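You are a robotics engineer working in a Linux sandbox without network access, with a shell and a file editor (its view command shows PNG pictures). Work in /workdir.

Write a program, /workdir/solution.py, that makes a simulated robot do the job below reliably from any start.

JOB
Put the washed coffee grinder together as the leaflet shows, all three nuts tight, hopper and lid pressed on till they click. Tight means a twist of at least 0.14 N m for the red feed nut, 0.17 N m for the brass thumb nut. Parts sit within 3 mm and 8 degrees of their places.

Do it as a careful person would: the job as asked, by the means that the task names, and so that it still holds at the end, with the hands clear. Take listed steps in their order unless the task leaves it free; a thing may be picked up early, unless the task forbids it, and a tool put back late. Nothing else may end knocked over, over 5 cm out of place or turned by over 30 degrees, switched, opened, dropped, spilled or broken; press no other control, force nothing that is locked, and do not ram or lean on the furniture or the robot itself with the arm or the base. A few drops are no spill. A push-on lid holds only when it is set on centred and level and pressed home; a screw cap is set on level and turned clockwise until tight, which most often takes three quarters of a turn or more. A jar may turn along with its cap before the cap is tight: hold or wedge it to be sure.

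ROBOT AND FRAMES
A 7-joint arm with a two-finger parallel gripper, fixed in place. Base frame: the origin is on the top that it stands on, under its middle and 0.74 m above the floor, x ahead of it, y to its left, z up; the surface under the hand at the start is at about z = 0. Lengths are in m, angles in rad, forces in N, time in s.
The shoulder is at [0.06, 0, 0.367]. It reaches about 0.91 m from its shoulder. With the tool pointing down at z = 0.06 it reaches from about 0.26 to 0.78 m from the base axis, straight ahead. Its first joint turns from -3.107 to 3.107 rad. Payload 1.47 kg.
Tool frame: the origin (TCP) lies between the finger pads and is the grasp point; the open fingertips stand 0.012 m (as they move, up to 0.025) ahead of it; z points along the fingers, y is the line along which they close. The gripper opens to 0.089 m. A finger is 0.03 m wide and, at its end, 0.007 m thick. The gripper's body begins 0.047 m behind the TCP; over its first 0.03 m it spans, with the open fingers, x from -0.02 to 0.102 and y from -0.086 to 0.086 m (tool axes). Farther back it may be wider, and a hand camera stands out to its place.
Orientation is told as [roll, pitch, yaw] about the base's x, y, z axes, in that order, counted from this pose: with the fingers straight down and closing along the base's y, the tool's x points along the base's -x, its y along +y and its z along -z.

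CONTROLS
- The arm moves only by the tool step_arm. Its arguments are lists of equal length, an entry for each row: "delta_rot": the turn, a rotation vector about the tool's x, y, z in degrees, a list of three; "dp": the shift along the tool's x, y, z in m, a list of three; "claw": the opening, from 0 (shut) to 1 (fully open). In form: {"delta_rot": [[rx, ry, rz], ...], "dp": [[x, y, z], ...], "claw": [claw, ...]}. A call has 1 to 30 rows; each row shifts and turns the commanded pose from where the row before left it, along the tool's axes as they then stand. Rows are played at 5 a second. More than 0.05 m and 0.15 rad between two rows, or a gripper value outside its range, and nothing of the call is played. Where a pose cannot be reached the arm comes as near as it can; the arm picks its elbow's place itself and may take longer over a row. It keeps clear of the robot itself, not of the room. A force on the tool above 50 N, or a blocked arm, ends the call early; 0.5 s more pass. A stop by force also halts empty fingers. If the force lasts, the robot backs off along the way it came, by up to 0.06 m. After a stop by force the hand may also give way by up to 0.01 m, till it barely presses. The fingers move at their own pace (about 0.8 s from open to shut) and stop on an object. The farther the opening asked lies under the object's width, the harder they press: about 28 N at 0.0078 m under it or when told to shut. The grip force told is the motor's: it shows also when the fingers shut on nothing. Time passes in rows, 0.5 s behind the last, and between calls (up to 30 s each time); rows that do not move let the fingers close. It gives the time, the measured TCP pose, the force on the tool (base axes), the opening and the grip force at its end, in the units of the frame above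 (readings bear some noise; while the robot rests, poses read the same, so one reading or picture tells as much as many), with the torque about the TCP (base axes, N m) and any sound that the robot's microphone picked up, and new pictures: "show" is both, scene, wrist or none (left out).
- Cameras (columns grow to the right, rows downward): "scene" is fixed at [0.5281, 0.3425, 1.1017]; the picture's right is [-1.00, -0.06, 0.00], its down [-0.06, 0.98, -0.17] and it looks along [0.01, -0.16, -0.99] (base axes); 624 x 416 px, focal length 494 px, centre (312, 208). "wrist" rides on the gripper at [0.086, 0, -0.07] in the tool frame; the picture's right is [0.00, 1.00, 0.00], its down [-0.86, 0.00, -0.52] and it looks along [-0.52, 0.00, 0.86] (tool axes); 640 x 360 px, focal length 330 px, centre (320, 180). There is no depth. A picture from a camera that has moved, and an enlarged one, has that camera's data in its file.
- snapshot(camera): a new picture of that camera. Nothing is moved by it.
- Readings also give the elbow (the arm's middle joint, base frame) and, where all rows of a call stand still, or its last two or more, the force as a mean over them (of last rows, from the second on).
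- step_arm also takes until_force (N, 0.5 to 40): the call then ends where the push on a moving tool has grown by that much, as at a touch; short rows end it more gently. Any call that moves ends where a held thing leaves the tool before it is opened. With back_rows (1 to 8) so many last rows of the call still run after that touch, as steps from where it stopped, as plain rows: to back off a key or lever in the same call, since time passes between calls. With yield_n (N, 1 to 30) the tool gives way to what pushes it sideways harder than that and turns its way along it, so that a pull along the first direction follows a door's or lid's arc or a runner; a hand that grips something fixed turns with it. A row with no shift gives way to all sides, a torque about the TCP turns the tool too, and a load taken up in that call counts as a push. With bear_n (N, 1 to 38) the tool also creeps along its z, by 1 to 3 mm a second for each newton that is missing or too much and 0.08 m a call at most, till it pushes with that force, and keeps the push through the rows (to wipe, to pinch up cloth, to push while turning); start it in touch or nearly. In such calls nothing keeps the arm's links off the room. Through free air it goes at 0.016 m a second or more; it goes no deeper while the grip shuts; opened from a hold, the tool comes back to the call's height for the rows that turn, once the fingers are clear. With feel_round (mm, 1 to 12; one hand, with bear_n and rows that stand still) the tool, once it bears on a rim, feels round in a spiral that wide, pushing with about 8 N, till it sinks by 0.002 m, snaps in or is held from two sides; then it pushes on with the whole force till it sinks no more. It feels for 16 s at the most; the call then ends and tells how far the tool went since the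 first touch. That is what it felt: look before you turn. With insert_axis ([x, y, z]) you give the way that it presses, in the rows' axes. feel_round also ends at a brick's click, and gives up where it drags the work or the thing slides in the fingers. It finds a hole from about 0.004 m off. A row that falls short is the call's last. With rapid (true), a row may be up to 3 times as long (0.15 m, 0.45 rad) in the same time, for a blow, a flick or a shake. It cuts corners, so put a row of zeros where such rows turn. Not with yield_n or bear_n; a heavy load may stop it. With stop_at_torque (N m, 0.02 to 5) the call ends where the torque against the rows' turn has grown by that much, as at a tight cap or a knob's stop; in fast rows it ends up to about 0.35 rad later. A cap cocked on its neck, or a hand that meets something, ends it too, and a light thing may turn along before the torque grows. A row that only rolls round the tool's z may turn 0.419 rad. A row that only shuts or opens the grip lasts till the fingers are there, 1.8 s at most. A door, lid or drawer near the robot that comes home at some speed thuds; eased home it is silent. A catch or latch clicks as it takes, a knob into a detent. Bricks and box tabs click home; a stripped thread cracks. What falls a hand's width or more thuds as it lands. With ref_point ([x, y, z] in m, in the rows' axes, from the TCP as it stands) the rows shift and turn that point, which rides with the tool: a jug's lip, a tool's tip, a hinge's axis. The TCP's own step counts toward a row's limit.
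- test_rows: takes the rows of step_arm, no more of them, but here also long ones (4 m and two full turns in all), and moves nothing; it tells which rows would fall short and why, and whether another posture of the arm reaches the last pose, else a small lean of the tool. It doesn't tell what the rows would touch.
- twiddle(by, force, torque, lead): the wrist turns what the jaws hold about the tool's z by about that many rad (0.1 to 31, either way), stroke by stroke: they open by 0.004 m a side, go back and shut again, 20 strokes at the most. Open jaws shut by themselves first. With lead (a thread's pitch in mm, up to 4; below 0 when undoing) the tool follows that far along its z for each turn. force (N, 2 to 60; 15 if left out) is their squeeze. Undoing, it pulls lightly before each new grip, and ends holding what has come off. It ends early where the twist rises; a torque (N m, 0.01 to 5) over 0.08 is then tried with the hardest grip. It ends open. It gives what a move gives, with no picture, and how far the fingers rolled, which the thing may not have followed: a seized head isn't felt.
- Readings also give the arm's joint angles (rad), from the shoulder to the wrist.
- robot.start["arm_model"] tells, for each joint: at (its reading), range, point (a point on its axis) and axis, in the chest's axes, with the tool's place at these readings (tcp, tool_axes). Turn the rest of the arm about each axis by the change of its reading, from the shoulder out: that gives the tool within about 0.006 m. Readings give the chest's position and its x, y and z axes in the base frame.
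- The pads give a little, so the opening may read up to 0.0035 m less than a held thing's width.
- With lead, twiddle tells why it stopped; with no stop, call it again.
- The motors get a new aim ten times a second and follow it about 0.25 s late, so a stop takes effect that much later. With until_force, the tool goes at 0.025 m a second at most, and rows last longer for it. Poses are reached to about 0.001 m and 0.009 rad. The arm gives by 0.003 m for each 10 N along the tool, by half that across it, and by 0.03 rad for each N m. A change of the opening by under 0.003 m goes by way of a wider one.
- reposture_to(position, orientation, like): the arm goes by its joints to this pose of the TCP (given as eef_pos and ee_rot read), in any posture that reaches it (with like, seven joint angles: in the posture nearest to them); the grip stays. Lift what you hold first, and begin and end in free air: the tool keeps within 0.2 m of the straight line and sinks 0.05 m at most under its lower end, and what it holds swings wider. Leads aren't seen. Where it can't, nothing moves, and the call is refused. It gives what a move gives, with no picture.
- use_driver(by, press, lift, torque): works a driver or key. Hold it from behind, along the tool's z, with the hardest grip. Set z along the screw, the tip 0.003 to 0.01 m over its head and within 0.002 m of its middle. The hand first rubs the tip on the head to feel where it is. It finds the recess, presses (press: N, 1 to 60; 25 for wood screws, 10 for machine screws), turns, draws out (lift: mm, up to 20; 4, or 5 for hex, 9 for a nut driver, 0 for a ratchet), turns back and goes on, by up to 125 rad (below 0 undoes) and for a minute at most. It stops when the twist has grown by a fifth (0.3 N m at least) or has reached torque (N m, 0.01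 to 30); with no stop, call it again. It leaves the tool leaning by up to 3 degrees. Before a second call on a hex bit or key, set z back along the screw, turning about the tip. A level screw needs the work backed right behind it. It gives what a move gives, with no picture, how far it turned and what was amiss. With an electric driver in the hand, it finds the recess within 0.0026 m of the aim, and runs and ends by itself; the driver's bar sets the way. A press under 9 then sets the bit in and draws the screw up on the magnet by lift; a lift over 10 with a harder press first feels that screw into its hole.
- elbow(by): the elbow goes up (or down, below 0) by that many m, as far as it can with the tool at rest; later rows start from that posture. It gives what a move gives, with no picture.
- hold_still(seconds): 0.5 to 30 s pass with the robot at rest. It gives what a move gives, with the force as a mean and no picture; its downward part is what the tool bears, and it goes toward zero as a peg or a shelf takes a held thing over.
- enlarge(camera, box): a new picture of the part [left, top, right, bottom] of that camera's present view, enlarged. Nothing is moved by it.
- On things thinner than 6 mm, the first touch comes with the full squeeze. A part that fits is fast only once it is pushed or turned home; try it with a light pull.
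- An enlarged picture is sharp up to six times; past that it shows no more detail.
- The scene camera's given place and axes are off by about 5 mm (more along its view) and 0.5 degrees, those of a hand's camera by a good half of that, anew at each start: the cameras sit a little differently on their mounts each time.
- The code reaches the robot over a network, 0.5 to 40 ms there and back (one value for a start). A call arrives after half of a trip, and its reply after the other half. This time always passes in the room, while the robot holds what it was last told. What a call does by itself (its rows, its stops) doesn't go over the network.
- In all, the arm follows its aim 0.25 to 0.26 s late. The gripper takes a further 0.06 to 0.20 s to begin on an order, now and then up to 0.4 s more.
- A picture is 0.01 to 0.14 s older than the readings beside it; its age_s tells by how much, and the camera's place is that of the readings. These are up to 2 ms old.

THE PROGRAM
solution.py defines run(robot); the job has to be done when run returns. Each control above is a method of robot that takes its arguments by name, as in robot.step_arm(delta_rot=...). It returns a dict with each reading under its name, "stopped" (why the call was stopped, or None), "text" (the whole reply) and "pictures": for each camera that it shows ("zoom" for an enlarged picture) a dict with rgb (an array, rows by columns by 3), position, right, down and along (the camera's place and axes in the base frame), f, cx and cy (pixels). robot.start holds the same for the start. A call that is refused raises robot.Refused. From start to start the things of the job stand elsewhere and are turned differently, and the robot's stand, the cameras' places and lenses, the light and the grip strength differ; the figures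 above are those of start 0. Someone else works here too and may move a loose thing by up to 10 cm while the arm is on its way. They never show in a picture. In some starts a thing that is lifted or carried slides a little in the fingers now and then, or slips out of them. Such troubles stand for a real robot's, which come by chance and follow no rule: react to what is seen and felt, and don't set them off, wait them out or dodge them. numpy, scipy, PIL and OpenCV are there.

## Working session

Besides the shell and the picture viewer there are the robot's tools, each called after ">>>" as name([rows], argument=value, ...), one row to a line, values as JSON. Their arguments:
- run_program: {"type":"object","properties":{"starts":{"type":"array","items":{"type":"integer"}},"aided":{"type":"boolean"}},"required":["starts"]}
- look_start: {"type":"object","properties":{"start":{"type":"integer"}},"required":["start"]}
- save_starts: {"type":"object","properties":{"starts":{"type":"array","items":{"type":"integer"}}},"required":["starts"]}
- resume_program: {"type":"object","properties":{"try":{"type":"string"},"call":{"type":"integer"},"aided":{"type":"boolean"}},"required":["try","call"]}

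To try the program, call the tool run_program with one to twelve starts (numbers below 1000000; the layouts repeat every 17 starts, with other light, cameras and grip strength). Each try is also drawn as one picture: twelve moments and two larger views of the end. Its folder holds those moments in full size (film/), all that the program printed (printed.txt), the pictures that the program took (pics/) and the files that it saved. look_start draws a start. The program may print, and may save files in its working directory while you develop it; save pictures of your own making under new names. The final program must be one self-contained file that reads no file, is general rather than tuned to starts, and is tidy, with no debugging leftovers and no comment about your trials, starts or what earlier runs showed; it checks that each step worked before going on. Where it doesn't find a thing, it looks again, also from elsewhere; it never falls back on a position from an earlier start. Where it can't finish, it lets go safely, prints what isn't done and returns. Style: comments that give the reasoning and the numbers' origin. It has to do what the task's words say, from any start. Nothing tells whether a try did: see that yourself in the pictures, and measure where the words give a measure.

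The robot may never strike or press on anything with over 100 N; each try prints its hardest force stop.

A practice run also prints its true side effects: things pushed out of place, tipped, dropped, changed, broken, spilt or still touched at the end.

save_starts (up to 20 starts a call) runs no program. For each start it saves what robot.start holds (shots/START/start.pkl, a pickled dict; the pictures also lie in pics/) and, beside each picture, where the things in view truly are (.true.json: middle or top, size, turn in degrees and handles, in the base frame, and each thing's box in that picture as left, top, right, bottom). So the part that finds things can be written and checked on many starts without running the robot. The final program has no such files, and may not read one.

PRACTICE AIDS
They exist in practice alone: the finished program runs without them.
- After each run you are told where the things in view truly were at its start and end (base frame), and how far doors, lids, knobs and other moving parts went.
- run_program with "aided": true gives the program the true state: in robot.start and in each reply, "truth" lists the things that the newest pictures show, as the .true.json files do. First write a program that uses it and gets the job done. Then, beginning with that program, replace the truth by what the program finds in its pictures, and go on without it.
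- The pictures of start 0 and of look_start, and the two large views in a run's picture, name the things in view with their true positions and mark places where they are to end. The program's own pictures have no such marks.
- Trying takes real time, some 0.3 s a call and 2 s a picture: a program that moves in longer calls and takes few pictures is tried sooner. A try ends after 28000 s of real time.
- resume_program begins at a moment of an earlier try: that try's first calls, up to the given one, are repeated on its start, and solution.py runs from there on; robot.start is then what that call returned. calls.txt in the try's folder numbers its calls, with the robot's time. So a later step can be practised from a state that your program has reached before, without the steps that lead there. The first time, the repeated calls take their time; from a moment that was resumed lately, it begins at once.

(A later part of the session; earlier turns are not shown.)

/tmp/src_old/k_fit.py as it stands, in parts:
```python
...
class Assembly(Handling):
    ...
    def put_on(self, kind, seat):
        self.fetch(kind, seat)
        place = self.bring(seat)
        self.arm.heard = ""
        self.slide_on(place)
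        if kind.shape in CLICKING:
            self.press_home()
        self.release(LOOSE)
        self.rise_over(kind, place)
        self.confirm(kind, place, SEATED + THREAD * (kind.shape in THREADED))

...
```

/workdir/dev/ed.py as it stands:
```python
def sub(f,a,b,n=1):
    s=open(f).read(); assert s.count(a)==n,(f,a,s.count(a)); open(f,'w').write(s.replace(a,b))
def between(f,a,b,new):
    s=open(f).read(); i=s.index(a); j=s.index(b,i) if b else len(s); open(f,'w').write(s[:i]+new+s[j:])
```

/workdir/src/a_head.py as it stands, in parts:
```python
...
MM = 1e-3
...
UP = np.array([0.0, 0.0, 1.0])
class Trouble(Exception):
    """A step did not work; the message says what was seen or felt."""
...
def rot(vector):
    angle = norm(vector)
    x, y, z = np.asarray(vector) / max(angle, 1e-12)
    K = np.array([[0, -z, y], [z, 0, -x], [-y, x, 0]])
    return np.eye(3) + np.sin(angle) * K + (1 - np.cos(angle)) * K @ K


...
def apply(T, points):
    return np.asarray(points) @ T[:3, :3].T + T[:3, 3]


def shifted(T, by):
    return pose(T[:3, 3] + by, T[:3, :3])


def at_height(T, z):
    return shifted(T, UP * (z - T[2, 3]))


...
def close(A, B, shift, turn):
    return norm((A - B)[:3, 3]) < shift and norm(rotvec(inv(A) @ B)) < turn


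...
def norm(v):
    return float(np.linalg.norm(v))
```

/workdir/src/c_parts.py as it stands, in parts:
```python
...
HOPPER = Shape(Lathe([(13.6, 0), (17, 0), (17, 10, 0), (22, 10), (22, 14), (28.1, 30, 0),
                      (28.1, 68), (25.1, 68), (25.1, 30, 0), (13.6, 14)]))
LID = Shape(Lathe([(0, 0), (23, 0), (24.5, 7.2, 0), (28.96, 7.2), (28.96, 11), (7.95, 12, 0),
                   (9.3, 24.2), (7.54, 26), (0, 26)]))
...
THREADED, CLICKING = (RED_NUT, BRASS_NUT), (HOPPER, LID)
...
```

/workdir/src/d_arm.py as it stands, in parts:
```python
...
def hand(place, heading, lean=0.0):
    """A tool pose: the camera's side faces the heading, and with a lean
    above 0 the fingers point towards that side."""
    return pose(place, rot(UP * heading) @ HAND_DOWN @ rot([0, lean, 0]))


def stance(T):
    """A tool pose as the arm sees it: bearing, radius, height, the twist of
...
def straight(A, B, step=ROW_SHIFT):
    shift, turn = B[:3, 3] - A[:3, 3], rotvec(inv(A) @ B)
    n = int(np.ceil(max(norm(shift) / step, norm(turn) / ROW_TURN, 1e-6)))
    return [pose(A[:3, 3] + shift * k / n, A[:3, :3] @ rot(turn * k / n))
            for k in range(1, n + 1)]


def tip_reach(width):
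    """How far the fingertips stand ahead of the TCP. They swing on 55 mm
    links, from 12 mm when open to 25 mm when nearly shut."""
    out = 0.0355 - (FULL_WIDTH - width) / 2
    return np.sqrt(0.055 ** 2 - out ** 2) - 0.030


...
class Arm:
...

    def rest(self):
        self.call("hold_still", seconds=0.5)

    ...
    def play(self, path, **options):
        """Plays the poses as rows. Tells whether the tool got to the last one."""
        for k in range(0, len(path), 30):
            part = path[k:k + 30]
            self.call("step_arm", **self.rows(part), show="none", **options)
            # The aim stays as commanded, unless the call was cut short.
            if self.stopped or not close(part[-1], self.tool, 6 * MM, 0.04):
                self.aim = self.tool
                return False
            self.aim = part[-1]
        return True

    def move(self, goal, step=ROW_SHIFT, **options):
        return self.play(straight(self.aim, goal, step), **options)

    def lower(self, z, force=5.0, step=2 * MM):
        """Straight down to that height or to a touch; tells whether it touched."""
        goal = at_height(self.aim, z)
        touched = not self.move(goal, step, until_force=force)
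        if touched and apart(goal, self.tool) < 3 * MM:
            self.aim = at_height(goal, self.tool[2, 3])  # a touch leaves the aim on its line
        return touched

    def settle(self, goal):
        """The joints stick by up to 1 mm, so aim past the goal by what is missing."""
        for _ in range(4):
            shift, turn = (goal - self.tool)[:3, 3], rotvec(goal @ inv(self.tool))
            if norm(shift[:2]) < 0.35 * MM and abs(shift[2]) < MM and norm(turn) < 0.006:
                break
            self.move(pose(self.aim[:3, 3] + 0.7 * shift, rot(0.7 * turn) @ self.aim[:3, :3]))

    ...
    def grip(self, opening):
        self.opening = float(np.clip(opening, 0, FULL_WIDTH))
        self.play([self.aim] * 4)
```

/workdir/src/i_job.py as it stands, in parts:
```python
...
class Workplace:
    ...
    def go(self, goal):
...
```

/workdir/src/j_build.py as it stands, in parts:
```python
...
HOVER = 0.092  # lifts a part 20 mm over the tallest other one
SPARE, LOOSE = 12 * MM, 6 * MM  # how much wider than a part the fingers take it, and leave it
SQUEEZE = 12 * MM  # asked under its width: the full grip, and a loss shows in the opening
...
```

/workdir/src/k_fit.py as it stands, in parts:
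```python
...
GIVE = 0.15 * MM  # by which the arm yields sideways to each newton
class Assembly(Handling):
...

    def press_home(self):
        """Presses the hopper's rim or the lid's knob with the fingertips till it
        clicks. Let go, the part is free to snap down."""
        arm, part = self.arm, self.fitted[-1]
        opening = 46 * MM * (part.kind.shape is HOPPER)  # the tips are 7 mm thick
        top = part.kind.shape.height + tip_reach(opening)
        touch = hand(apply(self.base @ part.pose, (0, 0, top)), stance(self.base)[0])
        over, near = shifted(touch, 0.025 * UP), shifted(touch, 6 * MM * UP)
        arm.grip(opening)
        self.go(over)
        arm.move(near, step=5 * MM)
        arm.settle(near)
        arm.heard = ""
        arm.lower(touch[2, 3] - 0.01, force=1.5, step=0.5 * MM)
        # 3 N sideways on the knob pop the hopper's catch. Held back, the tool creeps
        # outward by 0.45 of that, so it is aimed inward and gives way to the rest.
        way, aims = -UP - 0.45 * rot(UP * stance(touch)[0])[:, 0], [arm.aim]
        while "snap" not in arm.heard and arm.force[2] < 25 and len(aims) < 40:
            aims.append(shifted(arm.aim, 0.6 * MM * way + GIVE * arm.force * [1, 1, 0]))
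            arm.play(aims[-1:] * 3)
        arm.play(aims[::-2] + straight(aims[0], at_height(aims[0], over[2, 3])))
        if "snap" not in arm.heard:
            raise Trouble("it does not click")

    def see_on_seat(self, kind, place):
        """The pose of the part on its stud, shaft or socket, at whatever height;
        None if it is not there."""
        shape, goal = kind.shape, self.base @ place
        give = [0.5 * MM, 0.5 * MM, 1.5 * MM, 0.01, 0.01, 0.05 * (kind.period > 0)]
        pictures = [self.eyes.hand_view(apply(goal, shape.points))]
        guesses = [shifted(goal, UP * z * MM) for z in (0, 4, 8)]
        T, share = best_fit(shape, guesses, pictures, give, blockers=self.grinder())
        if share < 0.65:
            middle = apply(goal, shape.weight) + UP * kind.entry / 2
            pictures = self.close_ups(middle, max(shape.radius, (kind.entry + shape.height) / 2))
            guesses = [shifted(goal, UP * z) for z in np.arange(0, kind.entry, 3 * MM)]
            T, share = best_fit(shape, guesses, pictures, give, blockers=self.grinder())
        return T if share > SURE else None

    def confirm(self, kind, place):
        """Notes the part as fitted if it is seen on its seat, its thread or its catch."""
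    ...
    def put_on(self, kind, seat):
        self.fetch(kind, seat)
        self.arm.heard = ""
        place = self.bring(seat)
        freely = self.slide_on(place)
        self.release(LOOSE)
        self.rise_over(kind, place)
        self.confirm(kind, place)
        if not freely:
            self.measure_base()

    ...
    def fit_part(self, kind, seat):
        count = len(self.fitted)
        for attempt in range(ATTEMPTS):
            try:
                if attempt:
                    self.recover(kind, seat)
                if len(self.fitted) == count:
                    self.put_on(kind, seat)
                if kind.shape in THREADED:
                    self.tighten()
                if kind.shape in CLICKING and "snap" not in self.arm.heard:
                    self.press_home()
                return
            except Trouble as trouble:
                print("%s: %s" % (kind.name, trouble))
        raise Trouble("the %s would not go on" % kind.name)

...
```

```bash
cd /workdir; cat src/a_head.py src/b_shapes.py src/e_sight.py
```

```text
"""Assembles the coffee grinder in the order of its leaflet."""
import contextlib
import itertools

import cv2
import numpy as np
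from scipy.spatial.transform import Rotation

MM = 1e-3
QUARTER, HALF, WHOLE = np.pi / 2, np.pi, 2 * np.pi
UP = np.array([0.0, 0.0, 1.0])


class Trouble(Exception):
    """A step did not work; the message says what was seen or felt."""


class Slipped(Trouble):
    """The part has left the fingers."""


# ------------------------------------------------------------------ poses

def rot(vector):
    angle = norm(vector)
    x, y, z = np.asarray(vector) / max(angle, 1e-12)
    K = np.array([[0, -z, y], [z, 0, -x], [-y, x, 0]])
    return np.eye(3) + np.sin(angle) * K + (1 - np.cos(angle)) * K @ K


def rotvec(matrix):
    return Rotation.from_matrix(matrix[:3, :3]).as_rotvec()


def pose(place=(0, 0, 0), axes=np.eye(3)):
    T = np.eye(4)
    T[:3, :3], T[:3, 3] = axes, place
    return T


def flat(x, y, yaw=0.0, z=0.0):
    """The pose of something that stands upright."""
    return pose((x, y, z), rot(UP * yaw))


def inv(T):
    return pose(-T[:3, :3].T @ T[:3, 3], T[:3, :3].T)


def apply(T, points):
    return np.asarray(points) @ T[:3, :3].T + T[:3, 3]


def shifted(T, by):
    return pose(T[:3, 3] + by, T[:3, :3])


def at_height(T, z):
    return shifted(T, UP * (z - T[2, 3]))


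def yaw_of(T):
    return np.arctan2(T[1, 0], T[0, 0])


def tilt_of(T):
    return np.arccos(np.clip(T[2, 2], -1, 1))


def stands(T):
    return tilt_of(T) < 0.1


def apart(A, B):
    """The level distance between two poses."""
    return norm(A[:2, 3] - B[:2, 3])


def close(A, B, shift, turn):
    return norm((A - B)[:3, 3]) < shift and norm(rotvec(inv(A) @ B)) < turn


def wrap(angle, period=2 * np.pi):
    return (angle + period / 2) % period - period / 2


def norm(v):
    return float(np.linalg.norm(v))



# ----------------------------------------------------------------- shapes

class Outline:
    """A polygon (mm) with a fast test for points well inside it."""
    CELL = 0.1

    def __init__(self, corners):
        self.corners = np.array(corners, float)
        self.mask = None

    def contains(self, u, v, grow):
        if self.mask is None:
            self.origin = self.corners.min(0) - 1
            cells = (self.corners - self.origin) / self.CELL
            mask = np.zeros(cells.max(0).astype(int)[::-1] + 11, np.uint8)
            cv2.fillPoly(mask, [np.round(cells).astype(np.int32)], 1)
            change = cv2.dilate if grow else cv2.erode
            self.mask = change(mask, np.ones((5, 5), np.uint8)).astype(bool)
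        h, w = self.mask.shape
        col = np.clip((u - self.origin[0]) / self.CELL + 0.5, 0, w - 1).astype(int)
        row = np.clip((v - self.origin[1]) / self.CELL + 0.5, 0, h - 1).astype(int)
        return self.mask[row, col]


def line(a, b, step):
    """Points along a straight edge, each with the edge's direction."""
    a, b = np.asarray(a, float), np.asarray(b, float)
    length = norm(b - a)
    n = int(length / step + 0.37)
    along = (np.arange(n) + 0.5) / max(n, 1)
    return np.hstack([a + np.outer(along, b - a),
                      np.tile((b - a) / max(length, 1e-9), (n, 1))])


class Lathe:
    """A profile of (radius, height) points, turned about an upright axis.
    A point with a third entry is a corner too soft to show as an edge."""

    def __init__(self, profile, x=0.0, cut=False):
        self.sharp = [p for p in profile if len(p) == 2 and p[0] > 0]
        self.profile = np.array([p[:2] for p in profile], float)
        self.outline = Outline([(r if r > 0 else -1, z) for r, z in self.profile])
        self.x, self.cut = x, cut

    def contains(self, p):
        return self.outline.contains(np.hypot(p[..., 0] - self.x, p[..., 1]),
                                     p[..., 2], self.cut)

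    def creases(self, step):
        found = []
        for r, z in self.sharp:
            n = max(20, int(2 * np.pi * r / step + 0.37))
            a = np.arange(n) * 2 * np.pi / n
            c, s = np.cos(a), np.sin(a)
            found.append(np.c_[r * c + self.x, r * s, np.full(n, z), -s, c, np.zeros(n)])
        return found

    def contours(self, eye, step):
        """Where the line of sight grazes a wall, the wall shows an edge too."""
        found = []
        away = np.hypot(eye[0] - self.x, eye[1]) + 1e-9
        bearing = np.arctan2(eye[1], eye[0] - self.x)
        for (r0, z0), (r1, z1) in zip(self.profile, self.profile[1:]):
            if z1 - z0 > 1.5 and r0 > 0 and not self.cut:
                cosine = (r0 + (r1 - r0) / (z1 - z0) * (eye[2] - z0)) / away
                if abs(cosine) < 0.98:
                    for a in bearing + np.array([1, -1]) * np.arccos(cosine):
                        c, s = np.cos(a), np.sin(a)
                        found.append(line((r0 * c + self.x, r0 * s, z0),
                                          (r1 * c + self.x, r1 * s, z1), step))
        return found


class Prism:
    """An outline drawn out from lo to hi: upward, or along x for a (y, z) one."""

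    def __init__(self, corners, lo, hi, along_x=False, cut=False):
        self.outline, self.lo, self.hi, self.cut = Outline(corners), lo, hi, cut
        self.order = [1, 2, 0] if along_x else [0, 1, 2]

    def contains(self, p):
        u, v, w = (p[..., i] for i in self.order)
        slack = 0.2 if self.cut else -0.2
        return ((w > self.lo - slack) & (w < self.hi + slack)
                & self.outline.contains(u, v, self.cut))

    def contours(self, eye, step):
        return []

    def creases(self, step):
        back, found = np.argsort(self.order), []
        corners = self.outline.corners
        for a, b in zip(corners, np.roll(corners, 1, 0)):
            for p, q in ((np.r_[a, self.lo], np.r_[b, self.lo]),
                         (np.r_[a, self.hi], np.r_[b, self.hi]),
                         (np.r_[a, self.lo], np.r_[a, self.hi])):
                found.append(line(p[back], q[back], step))
        return found


def box(x0, x1, y0, y1, z0, z1, cut=False):
    return Prism([(x0, y0), (x1, y0), (x1, y1), (x0, y1)], z0, z1, cut=cut)


class Shape:
    """Solids and cuts, given in mm; the methods speak metres."""

    def __init__(self, *solids):
        self.solids = solids
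        self.lumps = [np.vstack(s.creases(4.0) + s.contours(np.array([1e3, 0, 0]), 4.0))[:, :3] * MM
                      for s in solids if not s.cut]
        self.points = np.vstack(self.lumps)
        self.lo, self.hi = self.points.min(0), self.points.max(0)
        self.height = self.hi[2]
        self.radius = np.hypot(*self.points[:, :2].T).max()
        self.step = max(0.8, self.radius / MM / 50)
        edges = np.vstack([e for s in solids for e in s.creases(self.step)])
        # A true edge has the solid right beside it, which a cut's need not.
        around = 0.7 * np.array(list(itertools.product((-1, 1), repeat=3)))
        self.creases = edges[self.contains(edges[:, None, :3] + around).any(1)]
        self.sketches = {}
        grid = np.stack(np.meshgrid(*np.linspace(self.lo, self.hi, 30).T), -1).reshape(-1, 3)
        self.weight = grid[self.contains(grid / MM)].mean(0)  # its centre of gravity

    def contains(self, p):
        inside = np.zeros(p.shape[:-1], bool)
        for s in self.solids:
            inside = inside & ~s.contains(p) if s.cut else inside | s.contains(p)
        return inside

    def hides(self, points, eye):
        """Which of the points have the shape between them and the eye."""
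        p, ray = points / MM, eye / MM - points / MM
        ray /= np.linalg.norm(ray, axis=1, keepdims=True)
        safe = np.where(np.abs(ray) < 1e-9, 1e-9, ray)
        t0, t1 = (self.lo / MM - 1 - p) / safe, (self.hi / MM + 1 - p) / safe
        near = np.maximum(np.minimum(t0, t1).max(1), 0.4)
        far = np.maximum(t0, t1).min(1)
        hidden, meets = np.zeros(len(p), bool), far > near
        if meets.any():
            t = near[meets, None] + (far - near)[meets, None] * np.linspace(0, 1, 36) ** 1.5
            hidden[meets] = self.contains(p[meets, None] + t[..., None] * ray[meets, None]).any(1)
        return hidden

    def edges(self, eye, most=2000):
        """Points and directions of the edges that show from the eye."""
        e = np.vstack([self.creases]
                      + [e for s in self.solids for e in s.contours(eye / MM, self.step)])
        e = e[::1 + len(e) // most]
        e = e[~self.hides(e[:, :3] * MM, eye)]
        return e[:, :3] * MM, e[:, 3:]

    def sketch(self, eye):
        """Fewer edges, as seen from about that way, kept for the next search."""
        way = tuple(np.round(5 * eye / norm(eye)))
        if way not in self.sketches:
            self.sketches[way] = self.edges(np.array(way) / 8, most=280)
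        return self.sketches[way]


# --------------------------------------------------------------- pictures

class Picture:
    """Pixels, and the pose of the camera (x right, y down, z along) that took them."""

    def __init__(self, rgb, camera, f, centre):
        self.rgb, self.camera, self.f, self.centre = rgb, camera, f, np.array(centre)
        self.size = np.array(rgb.shape[1::-1])
        self.in_front = []  # (shape, pose) of the fingers, where they are in view
        self.hidden = np.zeros(rgb.shape[:2], np.uint8)  # where the robot itself shows
        # The root evens out the grain between dark and bright parts.
        self.smooth = cv2.GaussianBlur(16 * np.sqrt(rgb.astype(np.float32) + 4), (0, 0), 0.7)

    @classmethod
    def of(cls, shot):
        u, _, vt = np.linalg.svd(np.array([shot["right"], shot["down"], shot["along"]]).T)
        return cls(shot["rgb"], pose(shot["position"], u @ vt), shot["f"],
                   (shot["cx"] - 0.5, shot["cy"] - 0.5))

    @property
    def eye(self):
        return self.camera[:3, 3]

    def pixels(self, points):
        p = apply(inv(self.camera), points)
        return self.centre + self.f * p[..., :2] / np.maximum(p[..., 2:], 1e-3)

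    def rays(self, uv):
        """Lines of sight, in the camera's axes."""
        uv = (np.asarray(uv) - self.centre) / self.f
        return np.concatenate([uv, np.ones_like(uv[..., :1])], -1)

    def on_level(self, uv, z=0.0):
        rays = self.rays(uv) @ self.camera[:3, :3].T
        return self.eye + rays * (z - self.eye[2]) / np.minimum(rays[..., 2:], -1e-3)

    def shows(self, uv, border=3):
        return ((uv > border) & (uv < self.size - 1 - border)).all(-1)

    def silhouette(self, shape, T, corner=(0, 0), size=None):
        """A mask of the shape, for the whole picture or a window of it."""
        mask = np.zeros((self.size if size is None else size)[::-1], np.uint8)
        for lump in shape.lumps:
            corners = np.round(self.pixels(apply(T, lump)) - corner).astype(np.int32)
            cv2.fillConvexPoly(mask, cv2.convexHull(corners), 1)
        return mask

    def nearest_edges(self, uv, across, reach):
        """For each pixel, how far across the best colour step lies, and its strength."""
        t = np.arange(-reach - 1, reach + 1.01, 0.5)
        profile = 0
        for aside in (-1.5, 0, 1.5):
            xy = (uv + aside * across[:, ::-1] * [1, -1])[:, None] + t[:, None] * across[:, None]
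            profile += cv2.remap(self.smooth, xy.astype(np.float32), None, cv2.INTER_LINEAR,
                                 borderMode=cv2.BORDER_REPLICATE) / 3
        step, t = np.linalg.norm(profile[:, 2:] - profile[:, :-2], axis=2), t[2:-2]
        before, here, after = step[:, :-2], step[:, 1:-1], step[:, 2:]
        # Among clear steps the nearer one wins.
        worth = np.minimum(here, 30) * np.exp(-(t / reach) ** 2) * (here >= before) * (here > after)
        pick = np.arange(len(uv)), worth.argmax(1)
        a, b, c = before[pick], here[pick], after[pick]
        offset = t[pick[1]] + 0.25 * (a - c) / np.minimum(a - 2 * b + c, -1e-6)
        found = worth[pick] > 0
        return np.where(found, offset, 0), np.where(found, b, 0)

    def trace(self, T, edges):
        """For edges of a thing at T: the places, pixels and pixel directions
        of those in view."""
        points = apply(T, edges[0])
        uv = self.pixels(points)
        tangent = self.pixels(points + 0.1 * MM * edges[1] @ T[:3, :3].T) - uv
        length = np.linalg.norm(tangent, axis=1)
        keep = self.shows(uv)
        keep &= length > 0.1 * length[keep].max(initial=0)  # not those seen end on
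        return points[keep], uv[keep], tangent[keep] / length[keep, None]


def unblocked_edges(shape, T, eye, blockers):
    points, along = shape.edges(apply(inv(T), eye))
    keep = np.ones(len(points), bool)
    for other, place in blockers:
        keep &= ~other.hides(apply(inv(place) @ T, points), apply(inv(place), eye))
    return points[keep], along[keep]


def nudge(p):
    return pose(p[:3], rot(p[3:]))


def fit(shape, T, pictures, give, frame=None, blockers=(), reach=1.5 * MM, camera_give=None):
    """Moves the shape till its edges lie on those in the pictures.

    give is how far T may be off: three shifts and three turns, in the axes of
    frame. With camera_give the cameras are corrected too, all alike. Returns
    the pose, the share of its edges that were found, and the cameras' nudge."""
    frame = pose(T[:3, 3]) if frame is None else frame
    give = np.maximum(np.r_[give, np.zeros(6) if camera_give is None else camera_give], 1e-7)
    p, place = np.zeros(12), T
    models = [unblocked_edges(shape, T, picture.eye, [*blockers, *picture.in_front])
              for picture in pictures]
    for span in reach * np.array([1, 0.7, 0.5, 0.3, 0.3]):
        rows, seen = [], 0
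        for picture, edges in zip(pictures, models):
            # Nudging the camera is the same as nudging the scene the other way.
            camera = picture.camera
            back = camera @ inv(nudge(p[6:])) @ inv(camera)
            points, uv, tangent = picture.trace(back @ place, edges)
            if len(points) < 12:
                continue
            pixel = norm(points.mean(0) - picture.eye) / picture.f
            across = tangent[:, ::-1] * [1, -1]
            offset, strength = picture.nearest_edges(uv, across, max(span / pixel, 1.5))
            # Each edge found fixes a plane through the eye that the point must lie in.
            target = uv + offset[:, None] * across
            normal = np.cross(picture.rays(target), picture.rays(target + tangent))
            normal /= np.linalg.norm(normal, axis=1, keepdims=True)
            local = apply(inv(camera), points)
            in_frame = apply(inv(frame), points)
            normal_f = normal @ (inv(frame) @ camera)[:3, :3].T
            J = np.hstack([normal_f, np.cross(in_frame, normal_f),
                           -normal, -np.cross(local, normal)])
            # Neighbouring points err alike: a picture counts as some 30 points,
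            # each good to 0.08 mm or a quarter of a pixel.
            weight = np.clip(strength / 20, 0, 1) * (strength > 4) * 30 / len(points)
            rows.append(np.c_[J, (normal * local).sum(1), weight / max(0.08 * MM, pixel / 4) ** 2,
                              np.full(len(J), max(span / 3, 0.15 * MM, pixel / 2))])
            seen += len(points)
        if not rows:
            return T, 0.0, np.eye(4)
        rows = np.vstack(rows)
        J, (miss, weight, scale), step = rows[:, :12] * give, rows[:, 12:].T, np.zeros(12)
        for _ in range(6):
            w = weight / (1 + ((miss + J @ step) / scale) ** 2) ** 2
            step = -np.linalg.solve(J.T @ (J * w[:, None]) + np.eye(12),
                                    J.T @ (w * miss) + p / give)
        p += step * give
        place = frame @ nudge(p[:6]) @ inv(frame) @ T
    found = (weight > 0) & (np.abs(miss + J @ step) < 2 * scale)
    return place, found.sum() / seen, nudge(p[6:])
```

```bash
cd /workdir; cat src/f_room.py src/g_scan.py src/h_eyes.py; cat dev/build.sh dev/ed.py
```

```text
# ------------------------------------------------------------------- room

class Block:
    """Room that something takes up: a box at T from lo to hi, or the cylinder
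    within it, less its bore. A slope cuts it down to a wedge that rises along its y."""

    def __init__(self, T, lo, hi, cylinder=False, bore=0.0, slope=None):
        lo, hi = np.array(lo), np.array(hi)
        self.frame = T @ pose((lo + hi) / 2)
        self.half, self.bore, self.slope = (hi - lo) / 2, bore, slope
        self.corner = self.half[:2].min() if cylinder else 0.0
        self.top = self.frame[2, 3] + np.abs(T[2, :3]) @ self.half

    def distance(self, points):
        p = apply(inv(self.frame), points)
        q = np.abs(p) - self.half
        x, y = q[..., 0] + self.corner, q[..., 1] + self.corner
        side = np.hypot(np.maximum(x, 0), np.maximum(y, 0)) - self.corner
        if self.bore:
            side = np.maximum(side, self.bore - np.hypot(p[..., 0], p[..., 1]))
        distance = np.hypot(np.maximum(side, 0), np.maximum(q[..., 2], 0))
        if self.slope:
            rise = (p[..., 2] - self.slope * p[..., 1]) / np.hypot(1, self.slope)
            return np.maximum(distance, rise)
        return distance


def blocks_of(shape, T):
    if shape is LEAFLET:
        # 10 mm are added all round, for a place that is known from afar only.
        return [Block(T, (-0.22, -0.11, 0), (0.22, 0.048, 0.275), slope=275 / 158),
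                Block(T, (-0.22, 0.048, 0), (0.22, 0.1, 0.275))]
    solids = [s for s in shape.solids if not s.cut]
    blocks = [Block(T, lump.min(0), lump.max(0), True, solid.profile[:, 0].min() * MM)
              if isinstance(solid, Lathe) else Block(T, lump.min(0), lump.max(0))
              for solid, lump in zip(solids, shape.lumps)]
    if shape is BASE:
        blocks.append(Block(T, (-0.08, -0.045, 0), (0.08, 0.055, 0.07)))
    return blocks


# The robot's own stand, as the scene camera shows it: the plate, the round
# foot under it and the arm's column on it.
STAND = [Block(np.eye(4), (-0.13, -0.127, 0.065), (0.144, 0.222, 0.102)),
         Block(np.eye(4), (-0.12, -0.12, 0), (0.12, 0.12, 0.07), cylinder=True),
         Block(np.eye(4), (0.005, -0.055, 0.1), (0.115, 0.055, 0.42), cylinder=True)]

TABLE = Block(np.eye(4), (-2, -2, -1), (2, 2, 0))
# Any loose part may have been moved unseen, so the hand travels over the tallest.
CLUTTER = Block(np.eye(4), (-2, -2, 0), (2, 2, HOPPER.height))

# One finger as it hides things from the hand camera, 1 mm larger all round:
# its pad's face at y = 0, its tip at z = 0.
FINGER = Shape(box(-17, 17, -1, 8.5, -70, 1), box(-10, 10, 0, 14, -70, -6),
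               box(-17, 17, 0, 36, -90, -32))


def fingers(tool, width):
    return [(FINGER, tool @ flat(0, 0, turn) @ pose((0, width / 2, tip_reach(width))))
            for turn in (0, HALF)]


def hand_balls(width):
    """The hand as balls (x, y, z, radius) in the tool frame, from side views of it."""
    # A finger, by (x, y out from its pad, z from its tip, radius) in mm. Its
    # outer link swings from 33 mm out to 46 mm as the hand shuts.
    finger = [(x, y, z, 0) for x in range(-15, 16, 5) for y in (0, 7) for z in (0, -6, -13, -22)]
    finger += [(x, 7, z, 7) for x in (-9, 0, 9) for z in (-15, -24, -34)]
    shut = 1 - width / FULL_WIDTH
    link = np.linspace((10, -44), (33 + 13 * shut, -79 + 13 * shut), 5)
    finger += [(x, y, z, 10) for x in (-7, 7) for y, z in link]
    finger = np.array(finger) * MM + [0, width / 2, tip_reach(width), 0]
    body = [(x, y, -62, 15) for x in (-6, 13) for y in range(-36, 37, 18)]
    body += [(3, y, z, r) for y in (-24, 0, 24) for z, r in ((-85, 28), (-110, 31))]
    body += [(0, y, -135, 38) for y in (-12, 12)] + [(0, 0, -168, 54), (0, 0, -215, 55)]
    casing = [(-45, y, z, 13) for y in (-14, 0, 14) for z in (-90, -106)]  # on the hand's back
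    camera = [(x, y, z, 14) for x, z in ((84, -73), (98, -78), (88, -86))
              for y in (-5, 5)] + [(68, 0, -95, 12), (50, 0, -106, 14)]
    return np.vstack([finger, finger * [1, -1, 1, 1], np.array(body + casing + camera) * MM])


def clearance(poses, balls, blocks):
    """The least gap between the balls, carried through the poses, and the blocks."""
    poses = np.array(poses)
    points = balls[:, :3] @ poses[:, :3, :3].transpose(0, 2, 1) + poses[:, None, :3, 3]
    gap = 0.05  # more than this is of no interest
    for block in blocks:
        near = block.distance(poses[:, :3, 3]) < 0.2 + 0.15 * (block.half[2] > 0.1)
        if near.any():
            gap = min(gap, (block.distance(points[near]) - balls[:, 3]).min())
    return gap

# ---------------------------------------------------------------- finding

def blur(image, sigma):
    return cv2.GaussianBlur(image.astype(np.float32), (0, 0), sigma)


def disc(radius):
    return cv2.getStructuringElement(cv2.MORPH_ELLIPSE, (2 * radius + 1,) * 2)


def table_colour(tint):
    """The table is the big blue thing: its log colour, and the pixels like it."""
    blue, bright = tint[..., 2] - tint[..., 0], tint.mean(-1)
    bluish = (blue > 0.17) & (bright > np.log(55))
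    if bluish.mean() < 0.02:
        raise Trouble("no table in the picture")
    colour = np.median(tint[bluish], axis=0)
    like = (np.abs(blue - colour[2] + colour[0]) < 0.22) & (np.abs(bright - colour.mean()) < 0.55)
    return colour, like & (blue > 0.1)


class TopView(Picture):
    """A picture redrawn as if its camera looked straight down, with a
    millimetre of the table to each pixel, and what is bare table in it."""
    WAYS = 8  # edge directions told apart
    MARGIN = 40  # the farthest that a search slides, in pixels

    def __init__(self, source):
        _, like = table_colour(np.log(blur(source.rgb, 1) + 10))
        like = cv2.morphologyEx(like.astype(np.uint8), cv2.MORPH_OPEN, disc(3))
        ground = source.on_level(np.argwhere(like)[::7, ::-1])[:, :2]
        lo = np.maximum(ground.min(0) - 0.04, [-0.4, -1.0])
        hi = np.minimum(ground.max(0) + 0.04, [1.05, 1.0])
        if (hi - lo).min() < 0.05:
            raise Trouble("no table in the picture")
        x, y = np.meshgrid(np.arange(lo[0], hi[0], MM), np.arange(hi[1], lo[1], -MM))
        uv = source.pixels(np.dstack([x, y, 0 * x])).astype(np.float32)
        rgb = cv2.remap(source.rgb, uv, None, cv2.INTER_LINEAR, borderMode=cv2.BORDER_REPLICATE)
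        eye = source.eye
        super().__init__(rgb, pose(eye, HAND_DOWN), eye[2] / MM,
                         ((eye[0] - lo[0]) / MM, (hi[1] - eye[1]) / MM))
        self.source = source
        self.valid = source.shows(uv, 1) & (cv2.remap(source.hidden, uv, None, 0) == 0)
        self.find_edges()
        self.find_table()

    def find_edges(self):
        dx, dy = (cv2.Sobel(self.smooth, cv2.CV_32F, *d) / 8 for d in ((1, 0), (0, 1)))
        xx, yy, xy = (dx * dx).sum(2), (dy * dy).sum(2), (dx * dy).sum(2)
        self.slope = np.sqrt(xx + yy)
        across = np.arctan2(2 * xy, xx - yy) / 2
        ridge = self.slope >= 0.97 * blur(self.slope, 1.2)
        strength = np.clip((self.slope - 1.5) / 4, 0, 1) * ridge * self.valid
        self.edge_maps = np.stack([
            (100 * blur(strength * (np.abs(wrap(across - k * np.pi / self.WAYS, np.pi)) < 0.4),
                        0.6)).astype(np.uint8) for k in range(self.WAYS)])
        self.edge_maps = np.pad(self.edge_maps, [(0,), (self.MARGIN,), (self.MARGIN,)])

    def find_table(self):
        tint = np.log(blur(self.rgb, 0.8) + 10)
        _, like = table_colour(np.where(self.valid[..., None], tint, 0))
        like &= self.valid & (self.slope < 4)
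        # The light varies over the table, so compare with the table close by.
        small = cv2.resize(np.dstack([tint * like[..., None], like]), None, fx=0.125, fy=0.125,
                           interpolation=cv2.INTER_AREA)
        small = blur(small, 3) + 0.01 * blur(small, 15) + 1e-6 * small.mean((0, 1))
        self.tint = tint - cv2.resize(small[..., :3] / small[..., 3:], tuple(self.size))
        bright = self.tint.mean(2)
        hue = np.linalg.norm(self.tint - bright[..., None], axis=2)
        bare = like & (hue < 0.1) & (bright > -0.35) & (bright < 0.25)
        self.bare = cv2.morphologyEx(bare.astype(np.uint8), cv2.MORPH_OPEN, disc(2)) > 0
        # The table is the hull of its large bare patches.
        _, label, stats, _ = cv2.connectedComponentsWithStats(self.bare.astype(np.uint8))
        area = np.r_[0, stats[1:, cv2.CC_STAT_AREA]]
        self.table = np.zeros(bare.shape, np.uint8)
        if area.max() > 0:
            hull = cv2.convexHull(cv2.findNonZero((area > area.max() / 8)[label].astype(np.uint8)))
            cv2.fillConvexPoly(self.table, hull, 1)
        self.table = (self.table > 0) & self.valid
        # Rings show the table through their middle; 50 mm across at the most.
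        self.covered = self.table & (area < 2200)[label]

    def spots(self):
        """Middles and radii of the round patches that cover the table and
        have some bare table round them, largest first."""
        depth = cv2.distanceTransform(self.covered.astype(np.uint8), cv2.DIST_L2, 5)
        peaks = np.argwhere((depth >= cv2.dilate(depth, disc(4))) & (depth > 5) & (depth < 95))
        circle = np.c_[np.cos(np.arange(0, WHOLE, 0.1)), np.sin(np.arange(0, WHOLE, 0.1))]
        found = []
        for v, u in sorted(peaks.tolist(), key=lambda p: -depth[p[0], p[1]]):
            ring = np.clip((u, v) + (1.3 * depth[v, u] + 10) * circle, 0, self.size - 1).astype(int)
            if (self.bare[ring[:, 1], ring[:, 0]].mean() > 0.15
                    and all(np.hypot(u - a, v - b) > 0.8 * r for a, b, r in found)):
                found.append((u, v, depth[v, u]))
        return found

    def slide(self, shape, T, reach):
        """The best shift of up to reach pixels for the shape's edges, and its worth."""
        points, uv, tangent = self.trace(T, shape.sketch(apply(inv(T), self.eye)))
        if len(uv) < 12:
            return 0.0, T
        way = np.round(np.arctan2(tangent[:, 0], -tangent[:, 1]) * self.WAYS / np.pi).astype(int)
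        windows = np.lib.stride_tricks.sliding_window_view(
            self.edge_maps, (2 * reach + 1,) * 2, axis=(1, 2))
        u, v = (np.round(uv).astype(int) + self.MARGIN - reach).T
        worth = windows[way % self.WAYS, v, u].sum(0, dtype=np.uint16) / len(uv)
        row, col = np.unravel_index(worth.argmax(), worth.shape)
        lifted = 1 - points[:, 2].mean() / self.eye[2]  # what is nearer the eye moves faster
        return worth.max() / 100, shifted(T, np.array([col - reach, reach - row, 0]) * MM * lifted)

    def outline(self, shape, T):
        """A window of the picture and the shape's silhouette in it."""
        uv = self.pixels(apply(T, shape.points))
        lo = np.clip(uv.min(0) - 11, 0, self.size - 1).astype(int)
        hi = np.clip(uv.max(0) + 11, lo + 1, self.size).astype(int)
        return np.s_[lo[1]:hi[1], lo[0]:hi[0]], self.silhouette(shape, T, lo, hi - lo)

    def judge(self, shape, T, hue):
        """From 0 to 1: how well the silhouette is covered, how bare a band
        round it is, and how near the hue inside is to the given one."""
        window, mask = self.outline(shape, T)
        band = cv2.dilate(mask, disc(9)) > cv2.dilate(mask, disc(4))
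        inside = (mask > 0) & ~self.bare[window]
        if not inside.any() or not band.any():
            return 0.0
        table = self.table[window]
        covered = (self.covered[window] | ~table)[mask > 0].mean()
        bare = (self.bare[window] + 0.6 * ~table)[band].mean()
        red, green, blue = np.median(self.tint[window][inside], axis=0)
        off = np.abs(np.array([red - blue, red - green]) - hue) / (0.3 * hue + [0.15, 0.07])
        # Glare bleaches metal, so a wrong hue counts for a third at the most.
        return covered ** 2 * min(bare / 0.7, 1) ** 0.5 * (1 - np.clip(off.max() - 1, 0, 1) / 3)

    def try_kind(self, kind, rest, u, v):
        """How well the kind, resting that way, explains the spot, and in which pose."""
        shape = kind.shape
        weight = apply(rest, shape.weight)
        middle = self.on_level((u, v), weight[2])
        period = kind.period if abs(rest[2, 2]) > 0.99 else WHOLE
        yaws = np.arange(0, period + 1e-6, np.clip(3 * MM / shape.radius, 0.05, 0.2))
        reach = int(4 + 0.55 * min(kind.core / MM, 45))
        rest = shifted(rest, -weight * [1, 1, 0])
        worth, T = max((self.slide(shape, flat(*middle[:2], yaw) @ rest, reach) for yaw in yaws),
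                       key=lambda tried: tried[0])
        if worth < 0.25:
            return 0.0, T
        give = [3 * MM, 3 * MM, 0, 0, 0, 0.1 * (period > 0)]
        T, share, _ = fit(shape, T, [self.source], give, reach=2 * MM)
        # A thing cut off by the picture's border is no sure find.
        whole = self.source.shows(self.source.pixels(apply(T, shape.points))).mean()
        return share * min(worth / 0.45, 1) * whole * self.judge(shape, T, kind.hue), T

    def claim(self, taken, shape, T):
        """Marks the silhouette as taken, unless it largely is already."""
        window, mask = self.outline(shape, T)
        if not mask.any() or taken[window][mask > 0].mean() > 0.35:
            return False
        taken[window] |= mask > 0
        return True

    def find(self, kinds, known=(), within=None, fallen=False):
        """The things of these kinds, as (score, kind, pose), best first. What
        the known (shape, pose) pairs explain is passed over, and with within =
        (pose, distance) so is all that lies farther from there. Unless they
        may have fallen, the things are taken to stand upright."""
        taken, found = np.zeros(self.bare.shape, bool), []
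        for shape, T in known:
            window, mask = self.outline(shape, T)
            taken[window] |= mask > 0
        sure = taken.copy()
        for u, v, radius in self.spots():
            if sure[v, u] or within and apart(pose(self.on_level((u, v))), within[0]) > within[1]:
                continue
            for kind in kinds:
                if not (0.2 if fallen else 0.5) * kind.core < radius * MM < 1.4 * kind.core + 7 * MM:
                    continue
                for rest in kind.rests if fallen else kind.rests[:1]:
                    score, T = self.try_kind(kind, rest, u, v)
                    if score > 0.42:
                        found.append((score, kind, T))
                    if score > 0.72:
                        self.claim(sure, kind.shape, T)
        found.sort(key=lambda one: -one[0])
        return [one for one in found if self.claim(taken, one[1].shape, one[2])]

    def find_leaflet(self):
        """A score from 0 to 1 and the leaflet's pose. It is a large pale patch,
        and any long straight side of such a patch may be its lower edge."""
        pale = self.covered & (self.tint.mean(2) > -0.3) & (self.tint[..., 2] < self.tint[..., 0] - 0.1)
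        contours, _ = cv2.findContours(cv2.morphologyEx(pale.astype(np.uint8), cv2.MORPH_CLOSE, disc(3)),
                                       cv2.RETR_EXTERNAL, cv2.CHAIN_APPROX_SIMPLE)
        best = 0.0, None
        for hull in (cv2.convexHull(c) for c in contours if cv2.contourArea(c) > 15000):
            patch = cv2.fillConvexPoly(np.zeros(pale.shape, np.uint8), hull, 1).astype(bool) & self.table
            corners = self.on_level(cv2.approxPolyDP(hull, 4, True)[:, 0].astype(float))
            for a, b in zip(corners, np.roll(corners, 1, 0)):
                for end, turn, side in [(a, 0, 1), (b, 0, -1), (a, HALF, -1), (b, HALF, 1)]:
                    T = flat(*end[:2], np.arctan2(*(b - a)[1::-1]) + turn) @ flat(side * 0.21, 0.0965)
                    if norm(b - a) > 0.08 and self.overlap(T, patch) > 0.6:
                        T, share, _ = fit(LEAFLET, T, [self], [0.01, 0.01, 0, 0, 0, 0.03], reach=6 * MM)
                        best = max(best, (share ** 0.5 * self.overlap(T, patch) ** 3, T),
                                   key=lambda one: one[0])
        return best

    def overlap(self, T, patch):
        """How nearly a leaflet at T makes that patch. Its lower edge must be well
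        in view, with the table before it."""
        before = self.pixels(apply(T, np.linspace((-0.2, -0.115, 0), (0.2, -0.115, 0), 40)))
        u, v = before[self.shows(before)].astype(int).T
        face = (self.silhouette(LEAFLET, T) > 0) & self.table
        return (face & patch).sum() / (face | patch).sum() * (self.bare[v, u].sum() > 12)

# ---------------------------------------------------------------- cameras

class Eyes:
    """Takes pictures. The hand camera's place is taken from the tool's pose and
    a mount that gets corrected, since the one told is some mm off."""

    def __init__(self, robot, arm):
        self.robot, self.arm = robot, arm
        self.wide = Picture.of(robot.start["pictures"]["wrist"])
        self.told = self.mount = inv(arm.tool) @ self.wide.camera
        self.scene_error = np.zeros(3)

    def hand_view(self, points=None):
        """A picture from the hand, enlarged to the points if any are given."""
        self.arm.rest()
        if points is None:
            shot = self.robot.snapshot(camera="wrist")["pictures"]["wrist"]
        else:
            self.wide.camera, size = self.arm.tool @ self.mount, self.wide.size
            uv = self.wide.pixels(points)
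            half = size * np.clip(((np.ptp(uv, axis=0) + 30) / size).max(), 0.2, 0.98) / 2
            middle = np.clip((uv.min(0) + uv.max(0)) / 2, half, size - half)
            frame = np.r_[middle - half, middle + half].tolist()
            shot = self.robot.enlarge(camera="wrist", box=frame)["pictures"]["zoom"]
        picture = Picture.of(shot)
        # The camera's axes are told more finely than the tool's angles.
        picture.tool = pose(self.arm.tool[:3, 3], (picture.camera @ inv(self.told))[:3, :3])
        picture.camera = picture.tool @ self.mount
        picture.in_front = fingers(picture.tool, self.arm.width)
        for shape, T in picture.in_front:
            picture.hidden |= picture.silhouette(shape, T)
        return picture

    def scene_view(self):
        """The scene picture, pieced together from enlarged ninths of it."""
        whole = Picture.of(self.robot.snapshot(camera="scene")["pictures"]["scene"])
        width, height = whole.size
        rgb = cv2.resize(whole.rgb, (3 * width, 3 * height), interpolation=cv2.INTER_CUBIC)
        _, table = table_colour(np.log(blur(rgb, 2) + 10))
        for i, j in itertools.product(range(3), repeat=2):
            window = np.s_[j * height:(j + 1) * height, i * width:(i + 1) * width]
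            if table[window].mean() > 0.04:
                frame = (np.array([i, j, i + 1, j + 1]) / 3 * [width, height, width, height])
                shot = self.robot.enlarge(camera="scene", box=frame.tolist())["pictures"]["zoom"]
                tile = cv2.resize(shot["rgb"], (width, height))
                # Each ninth has an exposure of its own.
                gain = np.median(((rgb[window] + 1.0) / (tile + 1.0))[table[window]], axis=0)
                rgb[window] = np.clip(tile * gain, 0, 255)
        picture = Picture(rgb, shifted(whole.camera, -self.scene_error), 3 * whole.f,
                          3 * whole.centre + 1)
        self.mask_arm(picture)
        return picture

    def mask_arm(self, picture):
        """The white arm could pass for the leaflet, and the fingers for a part."""
        arm, own = self.arm, hand_balls(self.arm.width)
        links = arm.chain.balls(arm.joints)
        between = np.linspace(links[:-1], links[1:], 5).reshape(-1, 4)
        balls = np.vstack([between, np.c_[apply(arm.tool, own[:, :3]), own[:, 3]]])
        depths = apply(inv(picture.camera), balls[:, :3])[:, 2]
        for (u, v), radius, depth in zip(picture.pixels(balls[:, :3]), balls[:, 3], depths):
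            if depth > 0.1:
                size = picture.f * (radius + 6 * MM) / depth
                cv2.circle(picture.hidden, (int(u), int(v)), int(size), 1, -1)

#!/bin/bash
# usage: build.sh extra_files...   -> solution.py
cd /workdir; cat "$@" > solution.py; python3 -m py_compile solution.py && wc -l solution.py
def sub(f,a,b,n=1):
    s=open(f).read(); assert s.count(a)==n,(f,a,s.count(a)); open(f,'w').write(s.replace(a,b))
def between(f,a,b,new):
    s=open(f).read(); i=s.index(a); j=s.index(b,i) if b else len(s); open(f,'w').write(s[:i]+new+s[j:])
```

```bash
cd /workdir; cat > /tmp/e1.py <<'EOF'
exec(open('/workdir/dev/ed.py').read())
sub('src/d_arm.py','''            # The aim stays as commanded, unless the call was cut short.
            if self.stopped or not close(part[-1], self.tool, 6 * MM, 0.04):
''','''            # The aim stays as commanded, unless the call was cut short. Pressing,
            # the tool stays behind it by up to 1 mm for each newton.
            if self.stopped or not close(part[-1], self.tool, (5 + norm(self.force)) * MM, 0.04):
''')
sub('src/d_arm.py','''    def rest(self):
''','''    def catches(self):
        """How many catches hold: they snap as they take, and pop as they let go."""
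        return self.heard.count("snap") - self.heard.count("pop")

    def rest(self):
''')
between('src/k_fit.py','    def press_home(self):','    def see_on_seat','''    def press_home(self):
        """Presses the hopper's rim or the lid's knob with the fingertips till it
        clicks, or with 25 N. Let go, the part is free to snap down."""
        arm, part = self.arm, self.fitted[-1]
        opening = 46 * MM * (part.kind.shape is HOPPER)  # the tips are 7 mm thick
        top = part.kind.shape.height + tip_reach(opening)
        touch = hand(apply(self.base @ part.pose, (0, 0, top)), stance(self.base)[0])
        over, near = shifted(touch, 0.025 * UP), shifted(touch, 6 * MM * UP)
        arm.grip(opening)
        self.go(over)
        arm.move(near, step=5 * MM)
        arm.settle(near)
        snaps = arm.heard.count("snap")
        arm.lower(touch[2, 3] - 0.01, force=1.5, step=0.5 * MM)
        # 3 N sideways on the knob pop the hopper's catch. Held back, the tool creeps
        # outward by 0.45 of that, so it is aimed inward and gives way to the rest.
        way, aims = -UP - 0.45 * rot(UP * stance(touch)[0])[:, 0], [arm.aim]
        while arm.heard.count("snap") == snaps and arm.force[2] < 25 and len(aims) < 40:
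            aims.append(shifted(arm.aim, 0.6 * MM * way + GIVE * arm.force * [1, 1, 0]))
            arm.play(aims[-1:] * 3)
        arm.play(aims[::-1] + straight(aims[0], at_height(aims[0], over[2, 3])))

    def reseat_hopper(self):
        """A push on the lid does not latch the hopper under it, so that is lifted
        by its wall and set home anew. 24 mm over its foot, the fingertips leave
        the pads clear of the lid's rim."""
        arm, hopper = self.arm, self.fitted[-2]
        width = hopper.kind.grips[0].width
        over_foot = 24 * MM + tip_reach(width)
        grasp = hand(apply(self.base @ hopper.pose, (0, 0, over_foot)), stance(self.base)[0])
        over = shifted(grasp, HOVER * UP)
        arm.opening = width + SPARE
        self.go(over)
        arm.settle(over)
        if not arm.lower(grasp[2, 3], force=3, step=4 * MM):
            arm.settle(grasp)
            arm.grip(width - SQUEEZE)
            arm.move(shifted(arm.aim, 0.02 * UP), step=4 * MM)
            arm.lower(grasp[2, 3] - 6 * MM, force=6)
            arm.grip(width + LOOSE)
        arm.move(at_height(arm.aim, over[2, 3]), step=0.02)

    def latch(self, shape):
        """Sees to it that the part's catch holds, and any under it."""
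        needed = CLICKING.index(shape) + 1
        if self.arm.catches() < needed:
            self.press_home()
        if self.arm.catches() < needed and shape is LID:
            self.reseat_hopper()
        if self.arm.catches() < needed:
            raise Trouble("it has not clicked home")

''')
sub('src/k_fit.py','''        self.arm.heard = ""
''','')
sub('src/k_fit.py','''                if kind.shape in CLICKING and "snap" not in self.arm.heard:
                    self.press_home()
''','''                if kind.shape in CLICKING:
                    self.latch(kind.shape)
''')
EOF
python3 /tmp/e1.py; awk 'length>100{print FILENAME": "FNR": "length}' src/*.py; cat runs/0*/log.txt | grep "heard" | grep "snap\|pop" | awk '{print int($4/10)*10}' | sort -n | uniq -c
```

```text
src/g_scan.py: 175: 101
src/g_scan.py: 189: 104
src/g_scan.py: 190: 105
src/g_scan.py: 194: 105
src/g_scan.py: 198: 102
src/g_scan.py: 200: 104
src/i_job.py: 97: 102
src/i_job.py: 229: 105
src/i_job.py: 326: 101
src/j_build.py: 245: 102
src/j_build.py: 323: 101
      5 170
     12 180
     10 190
      1 210
      6 220
     10 230
      8 240
      1 260
```

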